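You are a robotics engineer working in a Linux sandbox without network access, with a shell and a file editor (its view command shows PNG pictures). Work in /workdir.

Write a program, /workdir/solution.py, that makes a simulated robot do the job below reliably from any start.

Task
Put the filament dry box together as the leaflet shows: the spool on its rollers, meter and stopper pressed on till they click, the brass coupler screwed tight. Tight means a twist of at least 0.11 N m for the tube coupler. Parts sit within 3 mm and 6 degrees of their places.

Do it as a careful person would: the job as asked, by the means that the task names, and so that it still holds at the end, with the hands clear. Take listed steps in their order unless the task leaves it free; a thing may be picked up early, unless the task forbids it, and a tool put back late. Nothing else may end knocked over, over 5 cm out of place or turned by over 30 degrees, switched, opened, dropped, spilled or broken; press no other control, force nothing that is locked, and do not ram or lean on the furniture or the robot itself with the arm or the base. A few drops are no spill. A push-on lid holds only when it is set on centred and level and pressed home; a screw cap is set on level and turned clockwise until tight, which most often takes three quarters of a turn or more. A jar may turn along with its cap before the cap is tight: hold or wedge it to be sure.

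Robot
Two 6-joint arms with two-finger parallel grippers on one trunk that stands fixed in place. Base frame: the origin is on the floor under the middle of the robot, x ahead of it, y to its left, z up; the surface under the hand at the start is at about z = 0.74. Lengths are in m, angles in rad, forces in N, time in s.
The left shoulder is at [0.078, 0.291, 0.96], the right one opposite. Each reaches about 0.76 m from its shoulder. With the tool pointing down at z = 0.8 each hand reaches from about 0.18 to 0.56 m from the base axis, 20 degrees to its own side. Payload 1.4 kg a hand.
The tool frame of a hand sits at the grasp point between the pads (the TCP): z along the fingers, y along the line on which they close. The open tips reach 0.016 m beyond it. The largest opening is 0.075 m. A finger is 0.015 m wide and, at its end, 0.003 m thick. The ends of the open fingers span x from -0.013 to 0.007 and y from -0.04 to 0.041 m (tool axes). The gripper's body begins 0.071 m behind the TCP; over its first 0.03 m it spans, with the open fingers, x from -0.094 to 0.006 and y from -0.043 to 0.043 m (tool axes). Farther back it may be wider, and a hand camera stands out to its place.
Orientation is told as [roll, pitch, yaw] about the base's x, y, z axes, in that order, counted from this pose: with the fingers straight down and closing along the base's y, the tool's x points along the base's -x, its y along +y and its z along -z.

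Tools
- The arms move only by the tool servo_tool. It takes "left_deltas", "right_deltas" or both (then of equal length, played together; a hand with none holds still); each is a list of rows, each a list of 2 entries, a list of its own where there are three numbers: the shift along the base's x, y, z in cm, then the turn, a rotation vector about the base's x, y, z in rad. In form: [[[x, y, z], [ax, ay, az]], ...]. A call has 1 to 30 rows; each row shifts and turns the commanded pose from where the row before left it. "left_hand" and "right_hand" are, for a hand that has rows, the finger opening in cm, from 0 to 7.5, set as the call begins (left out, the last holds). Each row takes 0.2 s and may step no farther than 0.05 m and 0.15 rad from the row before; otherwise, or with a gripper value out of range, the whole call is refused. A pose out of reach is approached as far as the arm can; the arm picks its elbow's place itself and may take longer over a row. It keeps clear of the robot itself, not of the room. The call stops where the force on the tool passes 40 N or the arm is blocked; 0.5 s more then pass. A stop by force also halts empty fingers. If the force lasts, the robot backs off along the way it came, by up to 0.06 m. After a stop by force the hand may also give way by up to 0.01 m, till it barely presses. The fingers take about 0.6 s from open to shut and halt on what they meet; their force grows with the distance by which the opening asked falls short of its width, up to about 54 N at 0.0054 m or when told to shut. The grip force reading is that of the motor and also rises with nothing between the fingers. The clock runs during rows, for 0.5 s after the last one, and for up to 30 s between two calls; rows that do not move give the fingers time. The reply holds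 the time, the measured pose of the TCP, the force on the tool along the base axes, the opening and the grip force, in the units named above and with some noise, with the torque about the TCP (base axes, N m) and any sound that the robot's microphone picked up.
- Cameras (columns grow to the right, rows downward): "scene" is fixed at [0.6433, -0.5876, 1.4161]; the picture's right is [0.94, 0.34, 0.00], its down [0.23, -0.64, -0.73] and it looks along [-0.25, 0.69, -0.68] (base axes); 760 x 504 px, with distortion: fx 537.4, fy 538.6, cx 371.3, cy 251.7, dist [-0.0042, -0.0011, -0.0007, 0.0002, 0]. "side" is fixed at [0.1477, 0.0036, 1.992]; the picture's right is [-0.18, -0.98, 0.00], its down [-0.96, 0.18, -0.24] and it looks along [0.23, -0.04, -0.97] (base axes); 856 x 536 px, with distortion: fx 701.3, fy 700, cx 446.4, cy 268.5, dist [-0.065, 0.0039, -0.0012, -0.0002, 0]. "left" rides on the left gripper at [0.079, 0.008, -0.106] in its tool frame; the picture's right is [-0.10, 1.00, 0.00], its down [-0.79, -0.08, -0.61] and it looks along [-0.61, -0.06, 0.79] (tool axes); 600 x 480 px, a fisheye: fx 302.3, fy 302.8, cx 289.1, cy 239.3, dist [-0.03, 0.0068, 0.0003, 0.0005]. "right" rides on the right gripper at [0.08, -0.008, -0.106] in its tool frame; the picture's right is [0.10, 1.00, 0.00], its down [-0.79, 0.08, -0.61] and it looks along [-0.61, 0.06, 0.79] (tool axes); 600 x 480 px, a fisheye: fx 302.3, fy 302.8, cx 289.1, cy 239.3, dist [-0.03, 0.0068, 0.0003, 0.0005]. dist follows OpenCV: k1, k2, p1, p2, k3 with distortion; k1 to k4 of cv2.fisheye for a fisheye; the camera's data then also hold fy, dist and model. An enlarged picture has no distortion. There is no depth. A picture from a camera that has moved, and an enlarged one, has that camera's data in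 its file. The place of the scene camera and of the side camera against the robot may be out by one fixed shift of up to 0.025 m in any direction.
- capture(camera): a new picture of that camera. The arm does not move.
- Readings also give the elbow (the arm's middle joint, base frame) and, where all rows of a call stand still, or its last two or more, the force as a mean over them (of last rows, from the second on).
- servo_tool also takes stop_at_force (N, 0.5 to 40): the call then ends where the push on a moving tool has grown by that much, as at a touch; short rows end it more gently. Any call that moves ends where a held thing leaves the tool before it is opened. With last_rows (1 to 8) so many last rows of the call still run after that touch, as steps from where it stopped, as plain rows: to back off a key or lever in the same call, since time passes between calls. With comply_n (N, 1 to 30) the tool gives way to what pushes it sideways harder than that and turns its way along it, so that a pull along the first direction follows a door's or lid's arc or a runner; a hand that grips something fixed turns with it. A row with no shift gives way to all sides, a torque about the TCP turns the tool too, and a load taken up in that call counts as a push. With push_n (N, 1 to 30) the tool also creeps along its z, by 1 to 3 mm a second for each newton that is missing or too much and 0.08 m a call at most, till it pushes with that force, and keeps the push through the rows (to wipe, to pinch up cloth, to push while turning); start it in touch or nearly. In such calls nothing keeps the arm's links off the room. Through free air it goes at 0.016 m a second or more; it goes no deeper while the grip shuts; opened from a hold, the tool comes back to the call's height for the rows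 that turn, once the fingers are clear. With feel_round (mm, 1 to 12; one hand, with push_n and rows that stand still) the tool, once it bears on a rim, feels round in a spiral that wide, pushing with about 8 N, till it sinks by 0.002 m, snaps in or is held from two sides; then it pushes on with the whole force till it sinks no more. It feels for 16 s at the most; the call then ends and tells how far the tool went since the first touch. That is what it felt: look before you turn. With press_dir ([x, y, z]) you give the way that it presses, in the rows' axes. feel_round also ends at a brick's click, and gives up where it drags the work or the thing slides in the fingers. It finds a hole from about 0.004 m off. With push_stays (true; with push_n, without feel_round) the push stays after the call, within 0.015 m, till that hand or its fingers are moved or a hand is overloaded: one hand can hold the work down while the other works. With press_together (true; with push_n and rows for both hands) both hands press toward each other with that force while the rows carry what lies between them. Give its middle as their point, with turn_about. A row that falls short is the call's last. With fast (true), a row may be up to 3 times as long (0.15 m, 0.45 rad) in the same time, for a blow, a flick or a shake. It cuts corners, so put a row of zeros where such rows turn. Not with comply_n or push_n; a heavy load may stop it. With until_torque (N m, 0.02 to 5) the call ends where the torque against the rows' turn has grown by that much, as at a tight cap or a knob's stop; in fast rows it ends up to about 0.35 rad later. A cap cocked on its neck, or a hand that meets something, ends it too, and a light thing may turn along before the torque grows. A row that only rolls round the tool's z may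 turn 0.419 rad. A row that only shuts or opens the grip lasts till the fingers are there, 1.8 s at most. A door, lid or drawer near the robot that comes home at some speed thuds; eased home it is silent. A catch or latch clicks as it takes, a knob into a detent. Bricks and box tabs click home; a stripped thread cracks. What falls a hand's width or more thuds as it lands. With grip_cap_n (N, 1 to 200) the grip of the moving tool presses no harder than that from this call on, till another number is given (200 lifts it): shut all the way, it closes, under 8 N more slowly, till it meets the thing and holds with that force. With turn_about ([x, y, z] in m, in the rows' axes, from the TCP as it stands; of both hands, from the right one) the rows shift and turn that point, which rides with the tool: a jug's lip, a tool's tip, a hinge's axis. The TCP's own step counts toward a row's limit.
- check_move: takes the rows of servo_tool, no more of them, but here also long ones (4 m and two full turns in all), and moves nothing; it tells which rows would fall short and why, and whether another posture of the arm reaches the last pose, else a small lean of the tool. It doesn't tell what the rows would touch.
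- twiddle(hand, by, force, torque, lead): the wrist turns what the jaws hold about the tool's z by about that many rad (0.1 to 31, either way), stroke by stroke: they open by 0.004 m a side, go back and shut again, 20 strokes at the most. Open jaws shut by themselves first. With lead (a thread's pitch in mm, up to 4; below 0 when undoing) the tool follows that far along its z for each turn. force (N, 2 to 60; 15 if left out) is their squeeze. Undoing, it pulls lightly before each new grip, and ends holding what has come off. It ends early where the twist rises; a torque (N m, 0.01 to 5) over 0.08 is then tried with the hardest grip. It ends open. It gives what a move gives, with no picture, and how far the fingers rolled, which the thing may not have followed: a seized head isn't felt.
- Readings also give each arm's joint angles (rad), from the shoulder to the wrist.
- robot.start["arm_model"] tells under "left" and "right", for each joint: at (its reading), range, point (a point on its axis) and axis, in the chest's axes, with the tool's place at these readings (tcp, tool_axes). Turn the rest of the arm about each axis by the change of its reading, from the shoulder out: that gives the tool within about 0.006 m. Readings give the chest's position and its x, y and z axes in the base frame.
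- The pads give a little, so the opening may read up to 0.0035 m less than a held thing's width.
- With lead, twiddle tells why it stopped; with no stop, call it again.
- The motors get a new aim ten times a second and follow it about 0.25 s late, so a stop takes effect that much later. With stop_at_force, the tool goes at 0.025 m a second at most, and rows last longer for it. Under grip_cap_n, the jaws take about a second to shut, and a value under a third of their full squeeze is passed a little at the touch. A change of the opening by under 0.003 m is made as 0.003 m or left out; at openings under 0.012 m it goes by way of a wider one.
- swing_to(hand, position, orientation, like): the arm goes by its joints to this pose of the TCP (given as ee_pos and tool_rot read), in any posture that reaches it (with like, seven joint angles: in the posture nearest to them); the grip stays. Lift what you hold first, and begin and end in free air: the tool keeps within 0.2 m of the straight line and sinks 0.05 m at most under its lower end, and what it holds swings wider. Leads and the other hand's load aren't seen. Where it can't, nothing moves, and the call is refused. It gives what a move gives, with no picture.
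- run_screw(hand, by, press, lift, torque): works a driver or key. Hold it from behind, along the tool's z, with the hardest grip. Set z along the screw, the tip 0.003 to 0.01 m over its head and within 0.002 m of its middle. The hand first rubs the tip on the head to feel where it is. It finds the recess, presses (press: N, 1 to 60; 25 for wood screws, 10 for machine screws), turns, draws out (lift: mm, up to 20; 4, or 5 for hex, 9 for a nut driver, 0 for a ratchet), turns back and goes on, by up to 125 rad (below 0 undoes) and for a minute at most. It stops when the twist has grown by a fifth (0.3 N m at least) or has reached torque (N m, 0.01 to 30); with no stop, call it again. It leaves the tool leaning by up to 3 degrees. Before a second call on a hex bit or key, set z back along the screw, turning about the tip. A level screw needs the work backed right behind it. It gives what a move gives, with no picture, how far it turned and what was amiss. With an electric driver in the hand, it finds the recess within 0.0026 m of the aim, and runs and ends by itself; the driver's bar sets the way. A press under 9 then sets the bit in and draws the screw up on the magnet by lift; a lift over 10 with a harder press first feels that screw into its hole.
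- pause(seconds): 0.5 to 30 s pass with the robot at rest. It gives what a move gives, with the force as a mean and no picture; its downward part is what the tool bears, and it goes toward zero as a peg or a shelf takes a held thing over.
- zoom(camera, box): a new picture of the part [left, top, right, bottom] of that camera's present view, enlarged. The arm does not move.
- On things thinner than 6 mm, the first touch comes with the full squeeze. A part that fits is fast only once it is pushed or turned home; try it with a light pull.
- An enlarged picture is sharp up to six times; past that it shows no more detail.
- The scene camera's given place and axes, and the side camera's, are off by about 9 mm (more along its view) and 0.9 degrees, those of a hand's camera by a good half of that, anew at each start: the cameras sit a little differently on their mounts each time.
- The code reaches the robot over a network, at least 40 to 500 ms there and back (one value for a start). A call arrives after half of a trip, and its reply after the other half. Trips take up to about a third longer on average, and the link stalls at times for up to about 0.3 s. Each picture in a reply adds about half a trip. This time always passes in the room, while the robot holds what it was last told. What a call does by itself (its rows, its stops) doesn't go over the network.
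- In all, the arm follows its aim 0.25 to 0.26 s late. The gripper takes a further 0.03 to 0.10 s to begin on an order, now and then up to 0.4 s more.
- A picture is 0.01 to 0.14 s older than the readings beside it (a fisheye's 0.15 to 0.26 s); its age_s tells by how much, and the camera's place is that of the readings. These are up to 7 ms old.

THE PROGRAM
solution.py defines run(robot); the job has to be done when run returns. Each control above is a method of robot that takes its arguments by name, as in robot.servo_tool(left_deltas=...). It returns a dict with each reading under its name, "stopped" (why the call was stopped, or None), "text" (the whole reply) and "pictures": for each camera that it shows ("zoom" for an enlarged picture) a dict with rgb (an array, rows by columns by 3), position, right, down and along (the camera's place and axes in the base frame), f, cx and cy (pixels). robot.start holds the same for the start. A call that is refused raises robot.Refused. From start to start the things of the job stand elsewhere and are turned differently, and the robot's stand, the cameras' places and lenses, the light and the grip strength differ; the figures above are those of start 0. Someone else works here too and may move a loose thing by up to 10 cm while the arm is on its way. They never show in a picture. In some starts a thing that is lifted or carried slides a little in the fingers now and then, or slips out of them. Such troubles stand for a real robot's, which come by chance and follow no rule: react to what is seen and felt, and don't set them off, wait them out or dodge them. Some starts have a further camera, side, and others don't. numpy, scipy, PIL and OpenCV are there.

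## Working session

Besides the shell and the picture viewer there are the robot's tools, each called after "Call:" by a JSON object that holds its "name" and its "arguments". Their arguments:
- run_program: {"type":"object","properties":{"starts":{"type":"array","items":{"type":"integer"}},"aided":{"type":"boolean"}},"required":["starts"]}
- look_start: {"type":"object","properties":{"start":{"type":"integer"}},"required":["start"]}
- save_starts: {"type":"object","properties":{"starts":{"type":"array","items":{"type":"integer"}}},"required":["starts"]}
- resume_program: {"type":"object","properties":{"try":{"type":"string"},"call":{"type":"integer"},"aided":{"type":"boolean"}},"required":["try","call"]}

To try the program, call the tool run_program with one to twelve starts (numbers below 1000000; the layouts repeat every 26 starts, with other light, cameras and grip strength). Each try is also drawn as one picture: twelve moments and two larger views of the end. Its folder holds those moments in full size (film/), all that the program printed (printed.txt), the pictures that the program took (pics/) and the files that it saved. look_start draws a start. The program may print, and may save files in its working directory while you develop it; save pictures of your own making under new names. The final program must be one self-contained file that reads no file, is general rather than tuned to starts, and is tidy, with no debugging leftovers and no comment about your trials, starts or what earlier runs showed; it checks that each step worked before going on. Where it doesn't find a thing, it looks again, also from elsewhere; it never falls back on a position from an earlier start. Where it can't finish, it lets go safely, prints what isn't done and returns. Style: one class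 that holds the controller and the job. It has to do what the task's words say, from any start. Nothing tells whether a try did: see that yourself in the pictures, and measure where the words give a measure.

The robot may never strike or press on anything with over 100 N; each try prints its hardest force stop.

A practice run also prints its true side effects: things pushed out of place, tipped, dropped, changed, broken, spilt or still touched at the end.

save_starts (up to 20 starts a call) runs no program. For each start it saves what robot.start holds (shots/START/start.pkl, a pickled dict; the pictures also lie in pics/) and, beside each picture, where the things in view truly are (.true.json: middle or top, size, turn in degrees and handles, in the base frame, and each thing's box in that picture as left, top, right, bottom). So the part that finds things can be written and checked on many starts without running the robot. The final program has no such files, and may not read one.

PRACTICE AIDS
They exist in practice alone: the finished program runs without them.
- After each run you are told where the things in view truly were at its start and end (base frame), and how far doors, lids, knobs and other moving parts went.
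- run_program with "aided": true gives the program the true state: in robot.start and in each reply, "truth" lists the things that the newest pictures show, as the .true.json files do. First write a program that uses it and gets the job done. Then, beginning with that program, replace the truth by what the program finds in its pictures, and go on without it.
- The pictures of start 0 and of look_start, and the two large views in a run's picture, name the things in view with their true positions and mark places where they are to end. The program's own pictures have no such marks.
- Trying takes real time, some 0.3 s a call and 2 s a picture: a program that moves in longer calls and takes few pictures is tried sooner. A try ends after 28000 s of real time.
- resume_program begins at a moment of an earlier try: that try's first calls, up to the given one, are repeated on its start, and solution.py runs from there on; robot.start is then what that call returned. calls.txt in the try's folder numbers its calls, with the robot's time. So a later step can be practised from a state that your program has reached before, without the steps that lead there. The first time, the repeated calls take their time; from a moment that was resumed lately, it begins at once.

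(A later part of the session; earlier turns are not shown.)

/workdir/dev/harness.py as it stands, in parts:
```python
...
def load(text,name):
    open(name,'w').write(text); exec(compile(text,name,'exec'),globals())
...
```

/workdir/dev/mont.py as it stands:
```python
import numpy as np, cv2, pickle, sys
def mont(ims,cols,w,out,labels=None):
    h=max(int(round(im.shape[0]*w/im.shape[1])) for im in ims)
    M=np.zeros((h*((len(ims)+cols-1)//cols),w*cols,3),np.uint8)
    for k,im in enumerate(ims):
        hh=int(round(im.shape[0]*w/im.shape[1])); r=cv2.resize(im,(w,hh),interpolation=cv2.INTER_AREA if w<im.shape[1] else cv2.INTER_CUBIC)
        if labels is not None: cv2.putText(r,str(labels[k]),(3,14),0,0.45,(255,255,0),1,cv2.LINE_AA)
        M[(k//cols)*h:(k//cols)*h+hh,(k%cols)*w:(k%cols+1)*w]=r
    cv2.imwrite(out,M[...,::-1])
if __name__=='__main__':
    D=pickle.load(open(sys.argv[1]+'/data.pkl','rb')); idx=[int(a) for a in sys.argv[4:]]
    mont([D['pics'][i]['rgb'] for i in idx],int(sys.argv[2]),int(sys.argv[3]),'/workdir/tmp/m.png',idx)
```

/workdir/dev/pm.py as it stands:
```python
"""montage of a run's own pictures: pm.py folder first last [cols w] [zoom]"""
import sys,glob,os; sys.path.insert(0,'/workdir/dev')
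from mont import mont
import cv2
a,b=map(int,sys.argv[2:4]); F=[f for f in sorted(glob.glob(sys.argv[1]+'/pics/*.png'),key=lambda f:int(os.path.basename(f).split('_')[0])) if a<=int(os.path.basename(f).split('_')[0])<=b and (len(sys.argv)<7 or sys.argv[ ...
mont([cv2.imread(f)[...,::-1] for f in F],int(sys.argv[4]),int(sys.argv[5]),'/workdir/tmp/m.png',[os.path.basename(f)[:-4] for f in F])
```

View /workdir/tmp/m140.png

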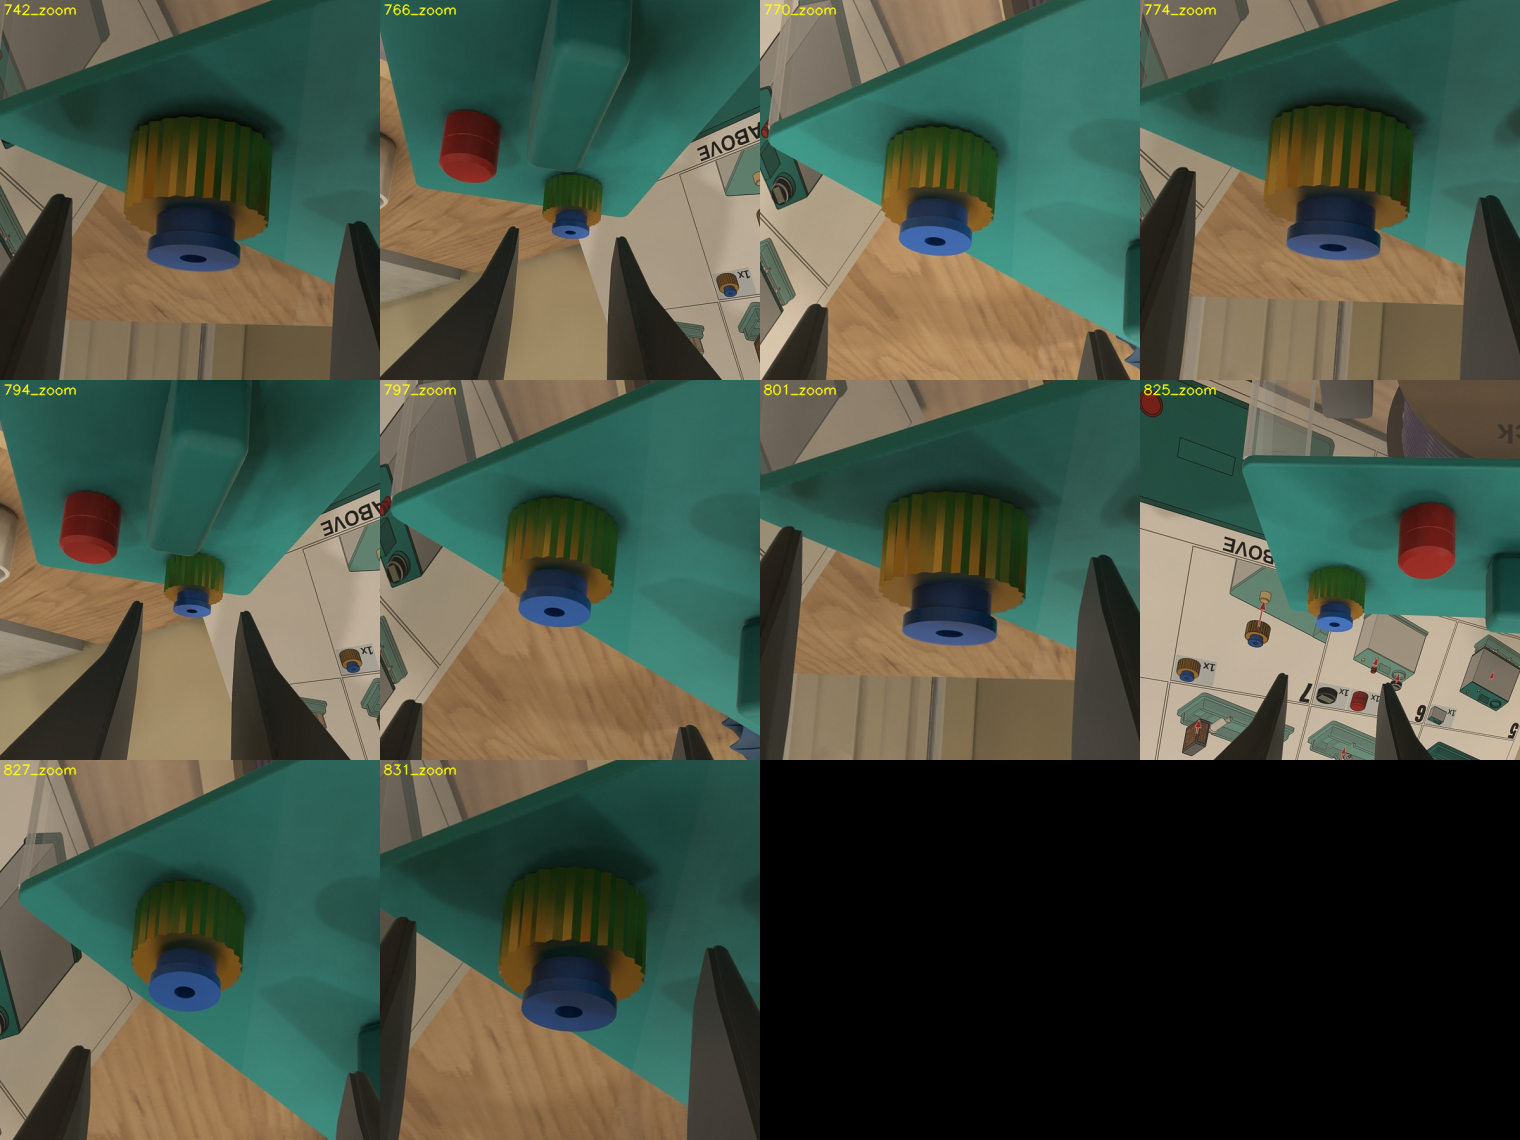

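View /workdir/tmp/m144.png

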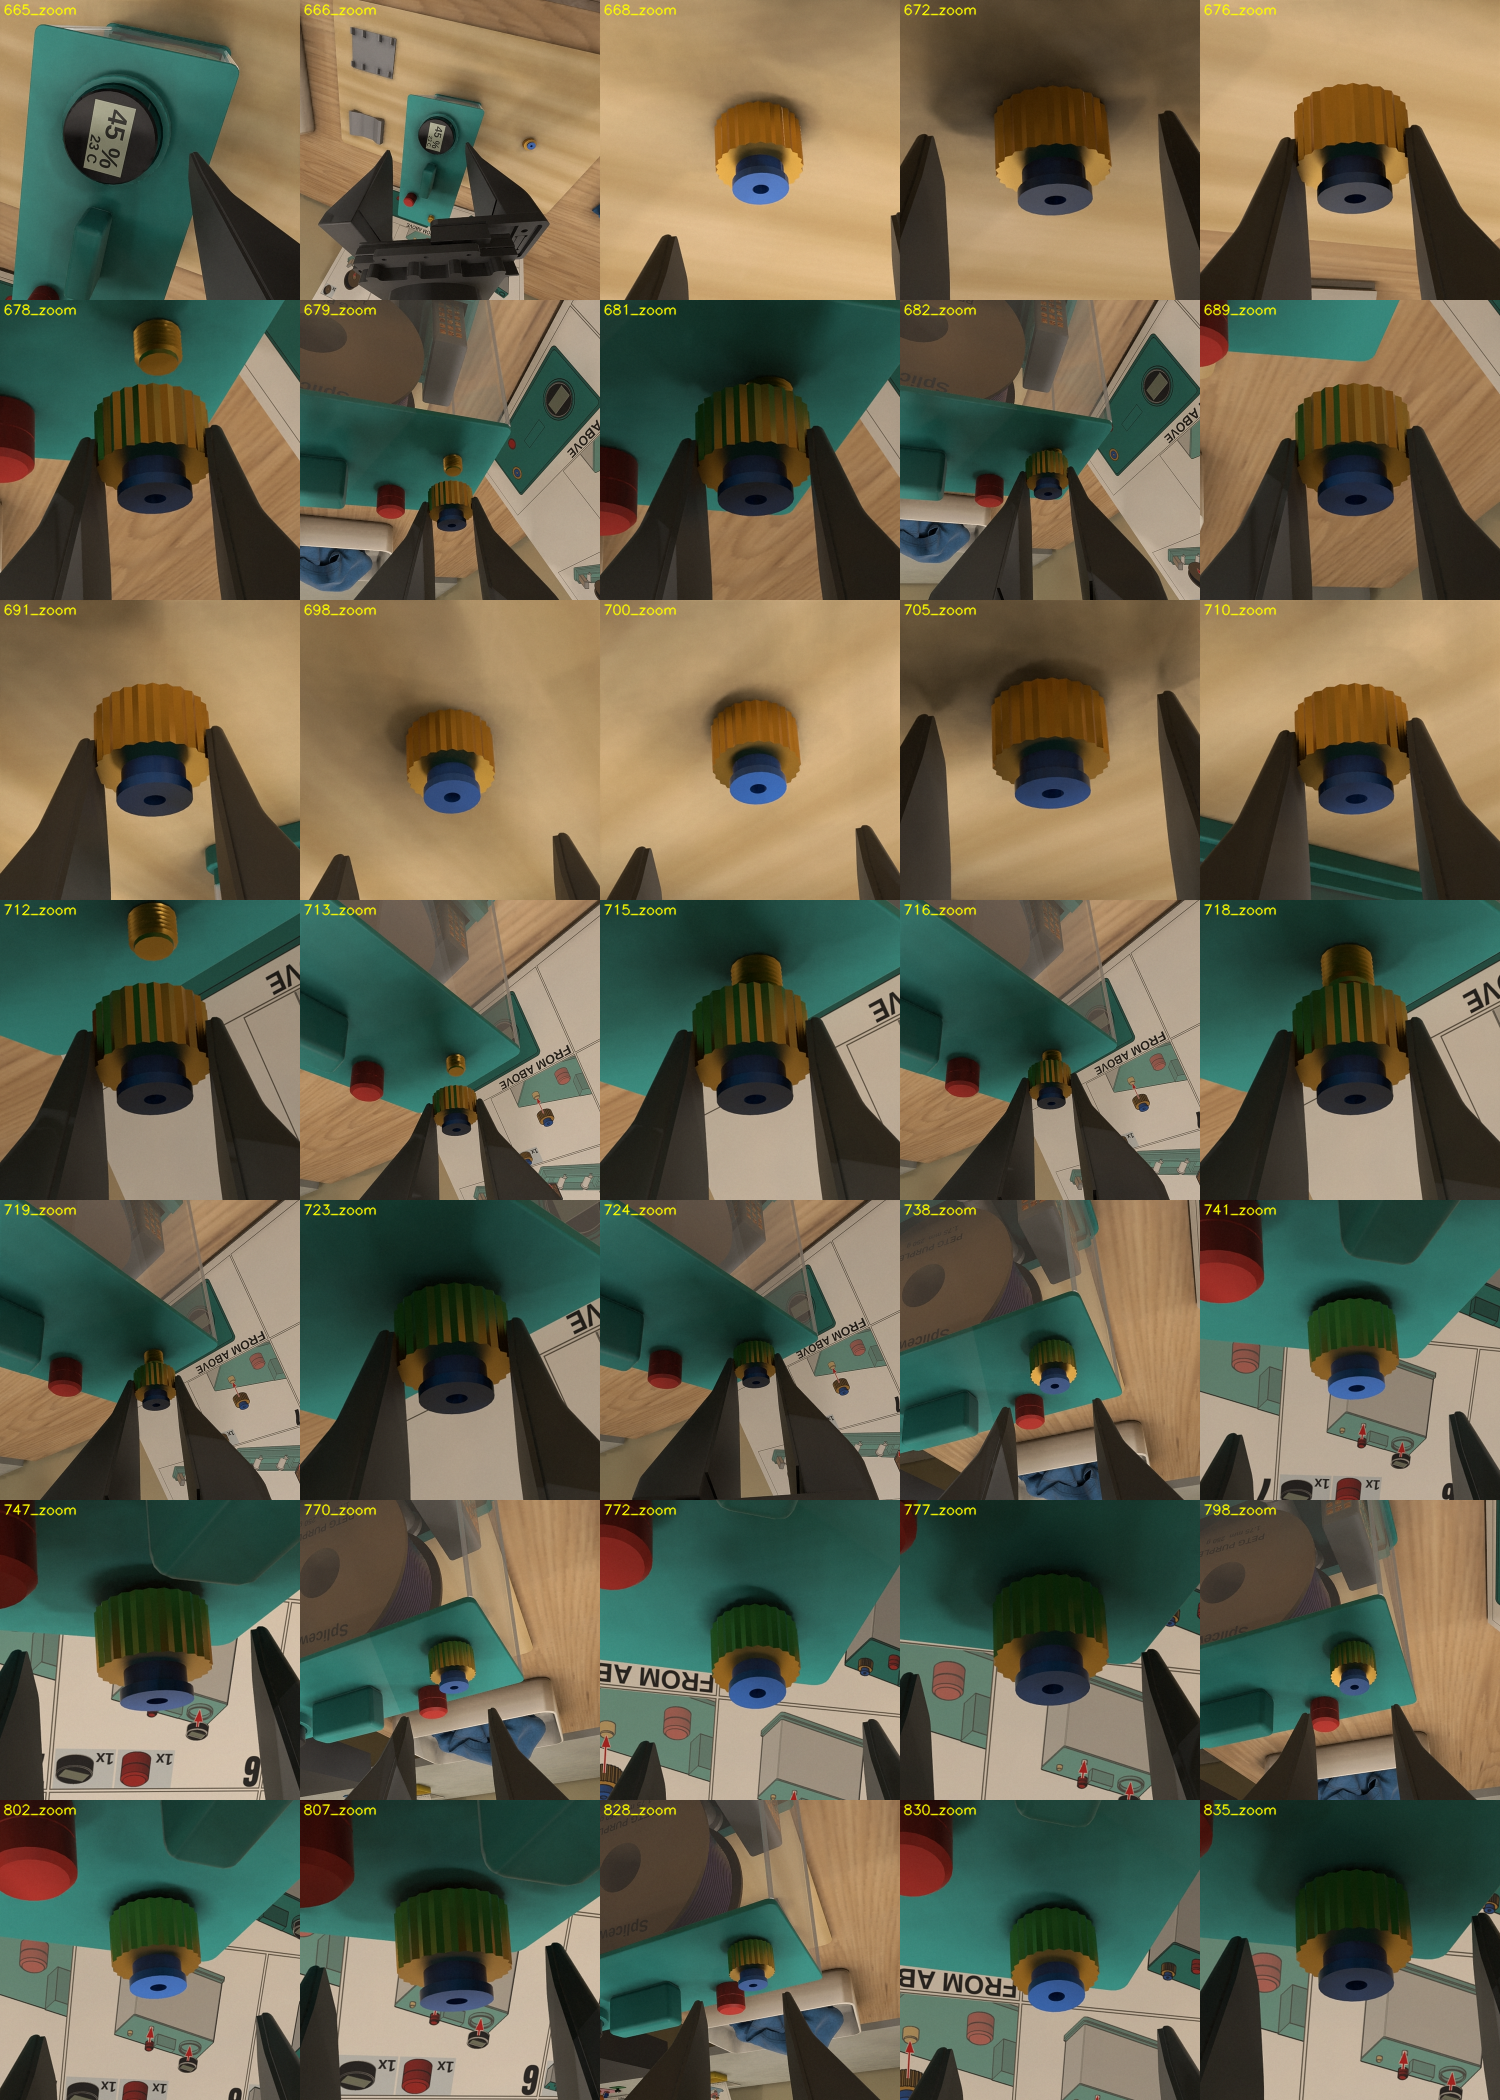

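```bash
cd /workdir && awk '{printf "%s:%s ", $1, substr($4,1,2)}' runs/047_start145/calls.txt | tail -c 1500; echo; python3 dev/pm.py runs/047_start145 415 470 5 300 && cp tmp/m.png tmp/m145.png; ls runs/047_start145/pics | sort -n | grep png | tail -70 | tr '\n' ' '
```

```text
e 311:se 312:se 313:zo 314:se 315:zo 316:se 317:se 318:se 319:zo 320:se 321:se 322:se 323:zo 324:se 325:zo 326:zo 327:se 328:zo 329:zo 330:se 331:zo 332:zo 333:se 334:se 335:se 336:zo 337:zo 338:se 339:se 340:se 341:zo 342:se 343:zo 344:se 345:se 346:se 347:se 348:se 349:se 350:se 351:se 352:se 353:se 354:se 355:se 356:se 357:zo 358:se 359:se 360:se 361:zo 362:se 363:se 364:se 365:zo 366:se 367:se 368:zo 369:se 370:se 371:zo 372:zo 373:se 374:zo 375:zo 376:se 377:se 378:se 379:se 380:zo 381:zo 382:se 383:zo 384:zo 385:se 386:se 387:se 388:zo 389:se 390:zo 391:se 392:se 393:se 394:se 395:se 396:se 397:se 398:se 399:se 400:se 401:zo 402:se 403:se 404:zo 405:se 406:se 407:zo 408:se 409:ca 410:se 411:ca 412:se 413:ca 414:se 415:ca 416:se 417:ca 418:se 419:ca 420:se 421:ca 422:se 423:ca 424:se 425:ca 426:se 427:ca 428:se 429:ca 430:se 431:ca 432:se 433:ca 434:se 435:ca 436:se 437:se 438:se 439:ca 440:se 441:ca 442:se 443:se 444:se 445:ca 446:se 447:ca 448:se 449:ca 450:se 451:ca 452:se 453:ca 454:se 455:ca 456:se 457:ca 458:se 459:ca 460:se 461:ca 462:se 463:ca 464:se 465:ca 466:se 467:ca 468:se 469:ca 470:se 471:ca 472:se 473:ca 474:se 475:ca 476:se 477:ca 478:se 479:ca 480:se 481:ca 482:se 483:ca 484:se 485:ca 486:se 487:ca 488:se 489:ca 490:se 491:ca 492:se 493:ca 494:se 495:ca 496:se 497:ca 498:se 499:ca 500:se 501:ca 502:se 503:ca 504:se 505:ca 506:se 507:ca 508:se 509:ca 510:se 511:ca 512:se 513:ca 514:se 515:ca 516:se 517:ca 518:se 519:ca 520:se 521:ca 522:se 523:ca 524:se 
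409_zoom.png 413_zoom.png 414_zoom.png 416_zoom.png 417_zoom.png 422_zoom.png 423_zoom.png 425_zoom.png 426_zoom.png 430_zoom.png 432_zoom.png 444_zoom.png 447_zoom.png 450_zoom.png 452_left.png 455_left.png 457_left.png 459_left.png 461_left.png 463_left.png 465_left.png 467_left.png 469_left.png 471_left.png 473_left.png 475_left.png 478_left.png 480_left.png 484_right.png 486_right.png 490_left.png 492_left.png 495_left.png 497_left.png 499_left.png 501_left.png 503_left.png 505_left.png 507_left.png 509_left.png 511_left.png 513_left.png 515_left.png 517_left.png 520_left.png 522_left.png 524_left.png 526_left.png 528_left.png 530_left.png 532_left.png 534_left.png 536_left.png 538_left.png 540_left.png 542_left.png 544_left.png 547_left.png 549_left.png 551_left.png 553_left.png 555_left.png 557_left.png 559_left.png 561_left.png 563_left.png 565_left.png 567_left.png 569_left.png 571_left.png 
```

View /workdir/tmp/m145.png

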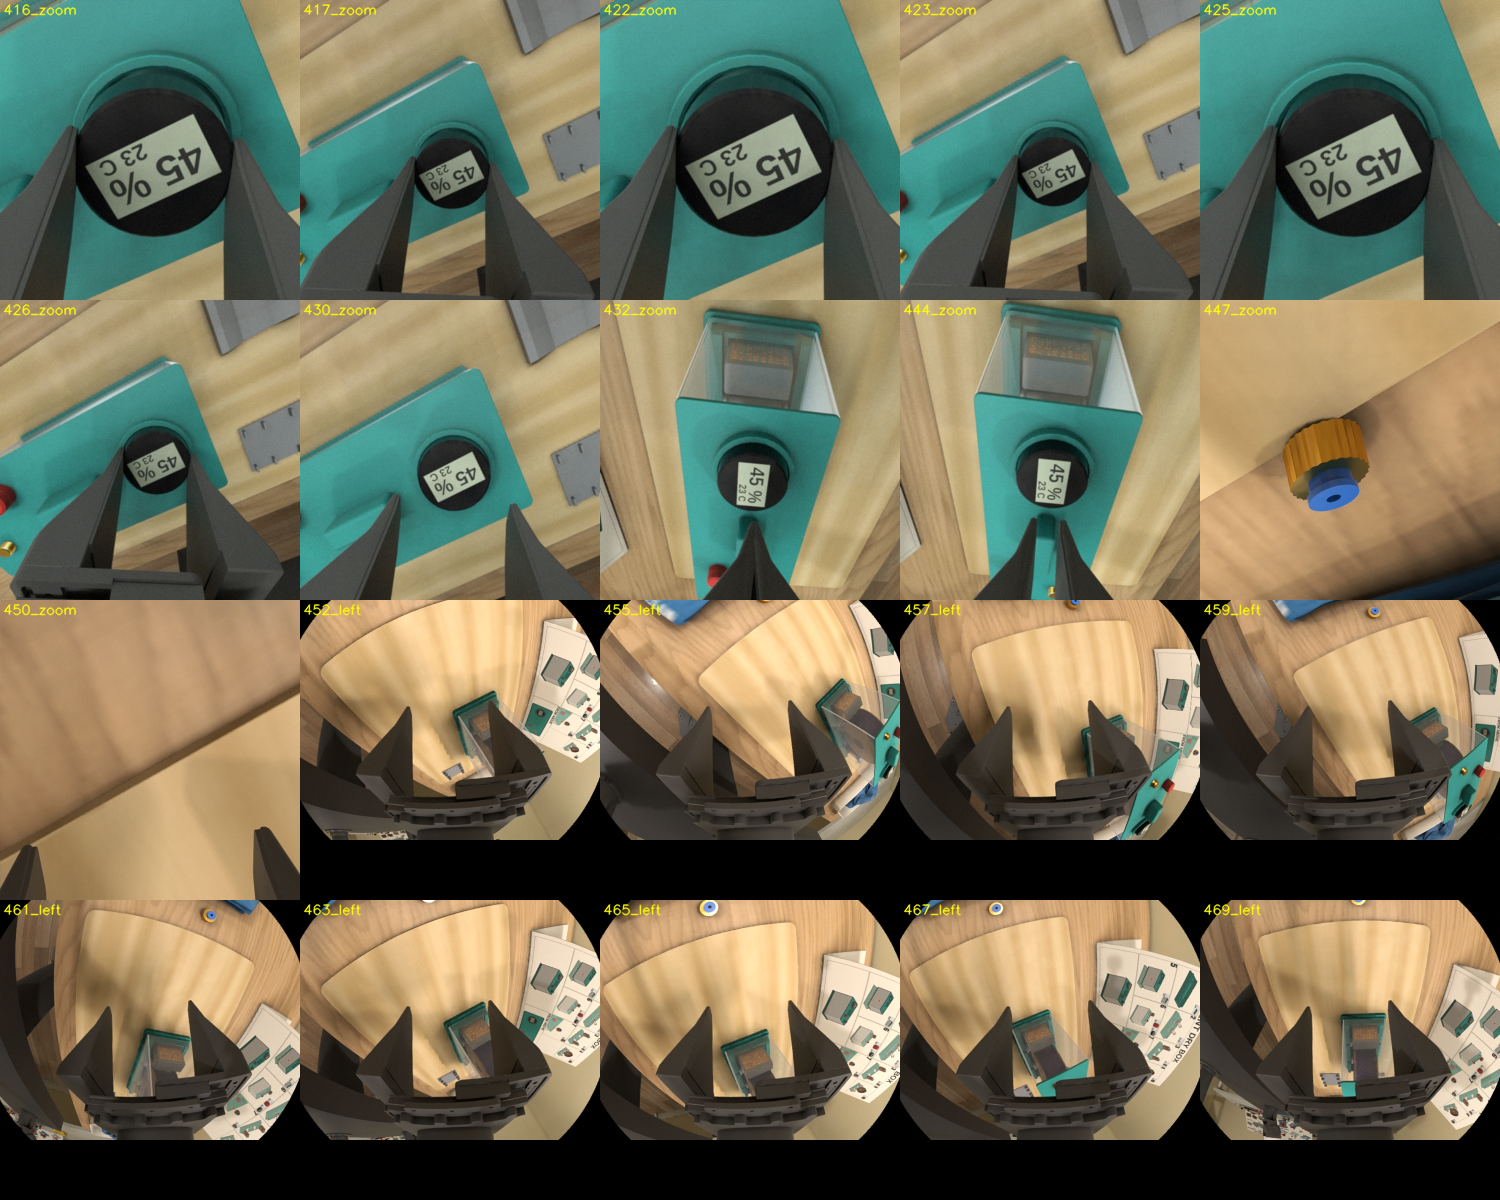

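```bash
cd /workdir && python3 - <<'EOF'
import json,glob,numpy as np
for s in range(26):
    T={}
    for f in glob.glob(f'shots/{s}/pics/*.true.json'):
        d=json.load(open(f))
        d=d if isinstance(d,list) else d.get('things',d)
        for t in d:
            T.setdefault((t['name'],tuple(np.round(t.get('centre',t.get('middle',[0,0,0])),2))),t)
    b=[t for (n,_),t in T.items() if 'board' in n]
    sh=[t for (n,_),t in T.items() if 'folded' in n]
    if s==0: print(b,sh)
    if b and sh:
        c=np.array(b[0]['centre']);y=np.radians(b[0]['yaw'])
        R=np.array([[np.cos(y),np.sin(y)],[-np.sin(y),np.cos(y)]])
        print(s,np.round(c,3),b[0]['yaw'],[(np.round(R@(np.array(t['centre'])-c)[:2]*1000),np.round(np.array(t['size'])*1000),t['yaw']) for t in sh])
EOF
python3 dev/pm.py runs/047_start145 484 502 3 600 && cp tmp/m.png tmp/m145.png
```

```text
[{'name': 'dry box kit board', 'centre': [0.46, -0.05, 0.743], 'size': [0.57, 0.3, 0.006], 'yaw': -90.0, 'tilt': 0, 'foot_top_z': [0.74, 0.746], 'box': [277, 169, 603, 376]}] [{'name': 'folded blue t-shirt', 'centre': [0.455, 0.395, 0.771], 'size': [0.189, 0.229, 0.021], 'yaw': -89.0, 'tilt': 0, 'foot_top_z': [0.761, 0.782], 'box': [139, 249, 243, 379]}, {'name': 'folded blue t-shirt', 'centre': [0.465, 0.399, 0.75], 'size': [0.189, 0.229, 0.021], 'yaw': -91.0, 'tilt': 0, 'foot_top_z': [0.738, 0.762], 'box': [149, 250, 243, 375]}]
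0 [ 0.46  -0.05   0.743] -90.0 [(array([-445.,   -5.]), array([189., 229.,  21.]), -89.0), (array([-449.,    5.]), array([189., 229.,  21.]), -91.0)]
1 [0.413 0.008 0.743] -89.0 [(array([-437.,   -0.]), array([189., 229.,  21.]), -89.0), (array([-442.,   10.]), array([189., 229.,  21.]), -91.0)]
2 [0.46  0.    0.743] -90.0 [(array([-445.,   -5.]), array([189., 229.,  21.]), -89.0), (array([-449.,    5.]), array([189., 229.,  21.]), -91.0)]
3 [0.447 0.003 0.743] -91.0 [(array([-442.,    0.]), array([189., 229.,  21.]), -89.0), (array([-447.,   10.]), array([189., 229.,  21.]), -91.0)]
4 [0.456 0.017 0.743] -88.0 [(array([-428.,   14.]), array([189., 229.,  21.]), -89.0), (array([-432.,   24.]), array([189., 229.,  21.]), -91.0)]
5 [0.401 0.003 0.743] -88.0 [(array([-442.,   19.]), array([189., 229.,  21.]), -89.0), (array([-446.,   30.]), array([189., 229.,  21.]), -91.0)]
6 [ 0.426 -0.152  0.743] -90.0 [(array([-447.,  -21.]), array([189., 229.,  21.]), -89.0), (array([-451.,  -11.]), array([189., 229.,  21.]), -91.0)]
7 [0.455 0.048 0.743] -88.0 [(array([-447.,   16.]), array([189., 229.,  21.]), -89.0), (array([-450.,   26.]), array([189., 229.,  21.]), -91.0)]
8 [ 0.355 -0.046  0.743] -88.0 [(array([-441.,   15.]), array([189., 229.,  21.]), -89.0), (array([-444.,   26.]), array([189., 229.,  21.]), -91.0)]
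9 [0.51  0.    0.743] -90.0 [(array([-445.,   -5.]), array([189., 229.,  21.]), -89.0), (array([-449.,    5.]), array([189., 229.,  21.]), -91.0)]
10 [ 0.41  -0.05   0.743] -90.0 [(array([-445.,   -5.]), array([189., 229.,  21.]), -89.0), (array([-450.,    5.]), array([189., 229.,  21.]), -91.0)]
11 [0.462 0.012 0.743] -91.0 [(array([-433.,  -15.]), array([189., 229.,  21.]), -89.0), (array([-437.,   -5.]), array([189., 229.,  21.]), -91.0)]
12 [ 0.409 -0.144  0.743] -91.0 [(array([-439.,  -12.]), array([189., 229.,  21.]), -89.0), (array([-443.,   -2.]), array([189., 229.,  21.]), -91.0)]
13 [0.41  0.05  0.743] -90.0 [(array([-445.,   -5.]), array([189., 229.,  21.]), -89.0), (array([-450.,    5.]), array([189., 229.,  21.]), -91.0)]
14 [0.357 0.001 0.743] -89.0 [(array([-444.,    6.]), array([189., 229.,  21.]), -89.0), (array([-449.,   16.]), array([189., 229.,  21.]), -91.0)]
15 [0.41  0.    0.743] -90.0 [(array([-445.,   -5.]), array([189., 229.,  21.]), -89.0), (array([-449.,    5.]), array([189., 229.,  21.]), -91.0)]
16 [ 0.445 -0.106  0.743] -89.0 [(array([-451.,   18.]), array([189., 229.,  21.]), -89.0)]
17 [ 0.416 -0.181  0.743] -88.0 [(array([-476.,    6.]), array([189., 229.,  21.]), -89.0), (array([-481.,   16.]), array([189., 229.,  21.]), -91.0)]
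18 [ 0.345 -0.034  0.743] -92.0 [(array([-429.,   -5.]), array([189., 229.,  21.]), -89.0), (array([-433.,    5.]), array([189., 229.,  21.]), -91.0)]
19 [ 0.36  -0.05   0.743] -90.0 [(array([-445.,   -5.]), array([189., 229.,  21.]), -89.0), (array([-449.,    5.]), array([189., 229.,  21.]), -91.0)]
20 [ 0.45  -0.106  0.743] -92.0 [(array([-451.,  -11.]), array([189., 229.,  21.]), -89.0), (array([-455.,   -1.]), array([189., 229.,  21.]), -91.0)]
21 [ 0.41  -0.1    0.743] -90.0 [(array([-445.,   -5.]), array([189., 229.,  21.]), -89.0), (array([-449.,    5.]), array([189., 229.,  21.]), -91.0)]
22 [ 0.393 -0.155  0.743] -93.0 [(array([-450.,  -12.]), array([189., 229.,  21.]), -89.0), (array([-455.,   -2.]), array([189., 229.,  21.]), -91.0)]
23 [ 0.36  -0.06   0.743] -91.0 [(array([-455.,  -13.]), array([189., 229.,  21.]), -89.0), (array([-460.,   -3.]), array([189., 229.,  21.]), -91.0)]
24 [ 0.456 -0.096  0.743] -89.0 [(array([-441.,    7.]), array([189., 229.,  21.]), -89.0), (array([-445.,   17.]), array([189., 229.,  21.]), -91.0)]
25 [ 0.462 -0.098  0.743] -89.0 [(array([-443.,    1.]), array([189., 229.,  21.]), -89.0), (array([-448.,   11.]), array([189., 229.,  21.]), -91.0)]
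```

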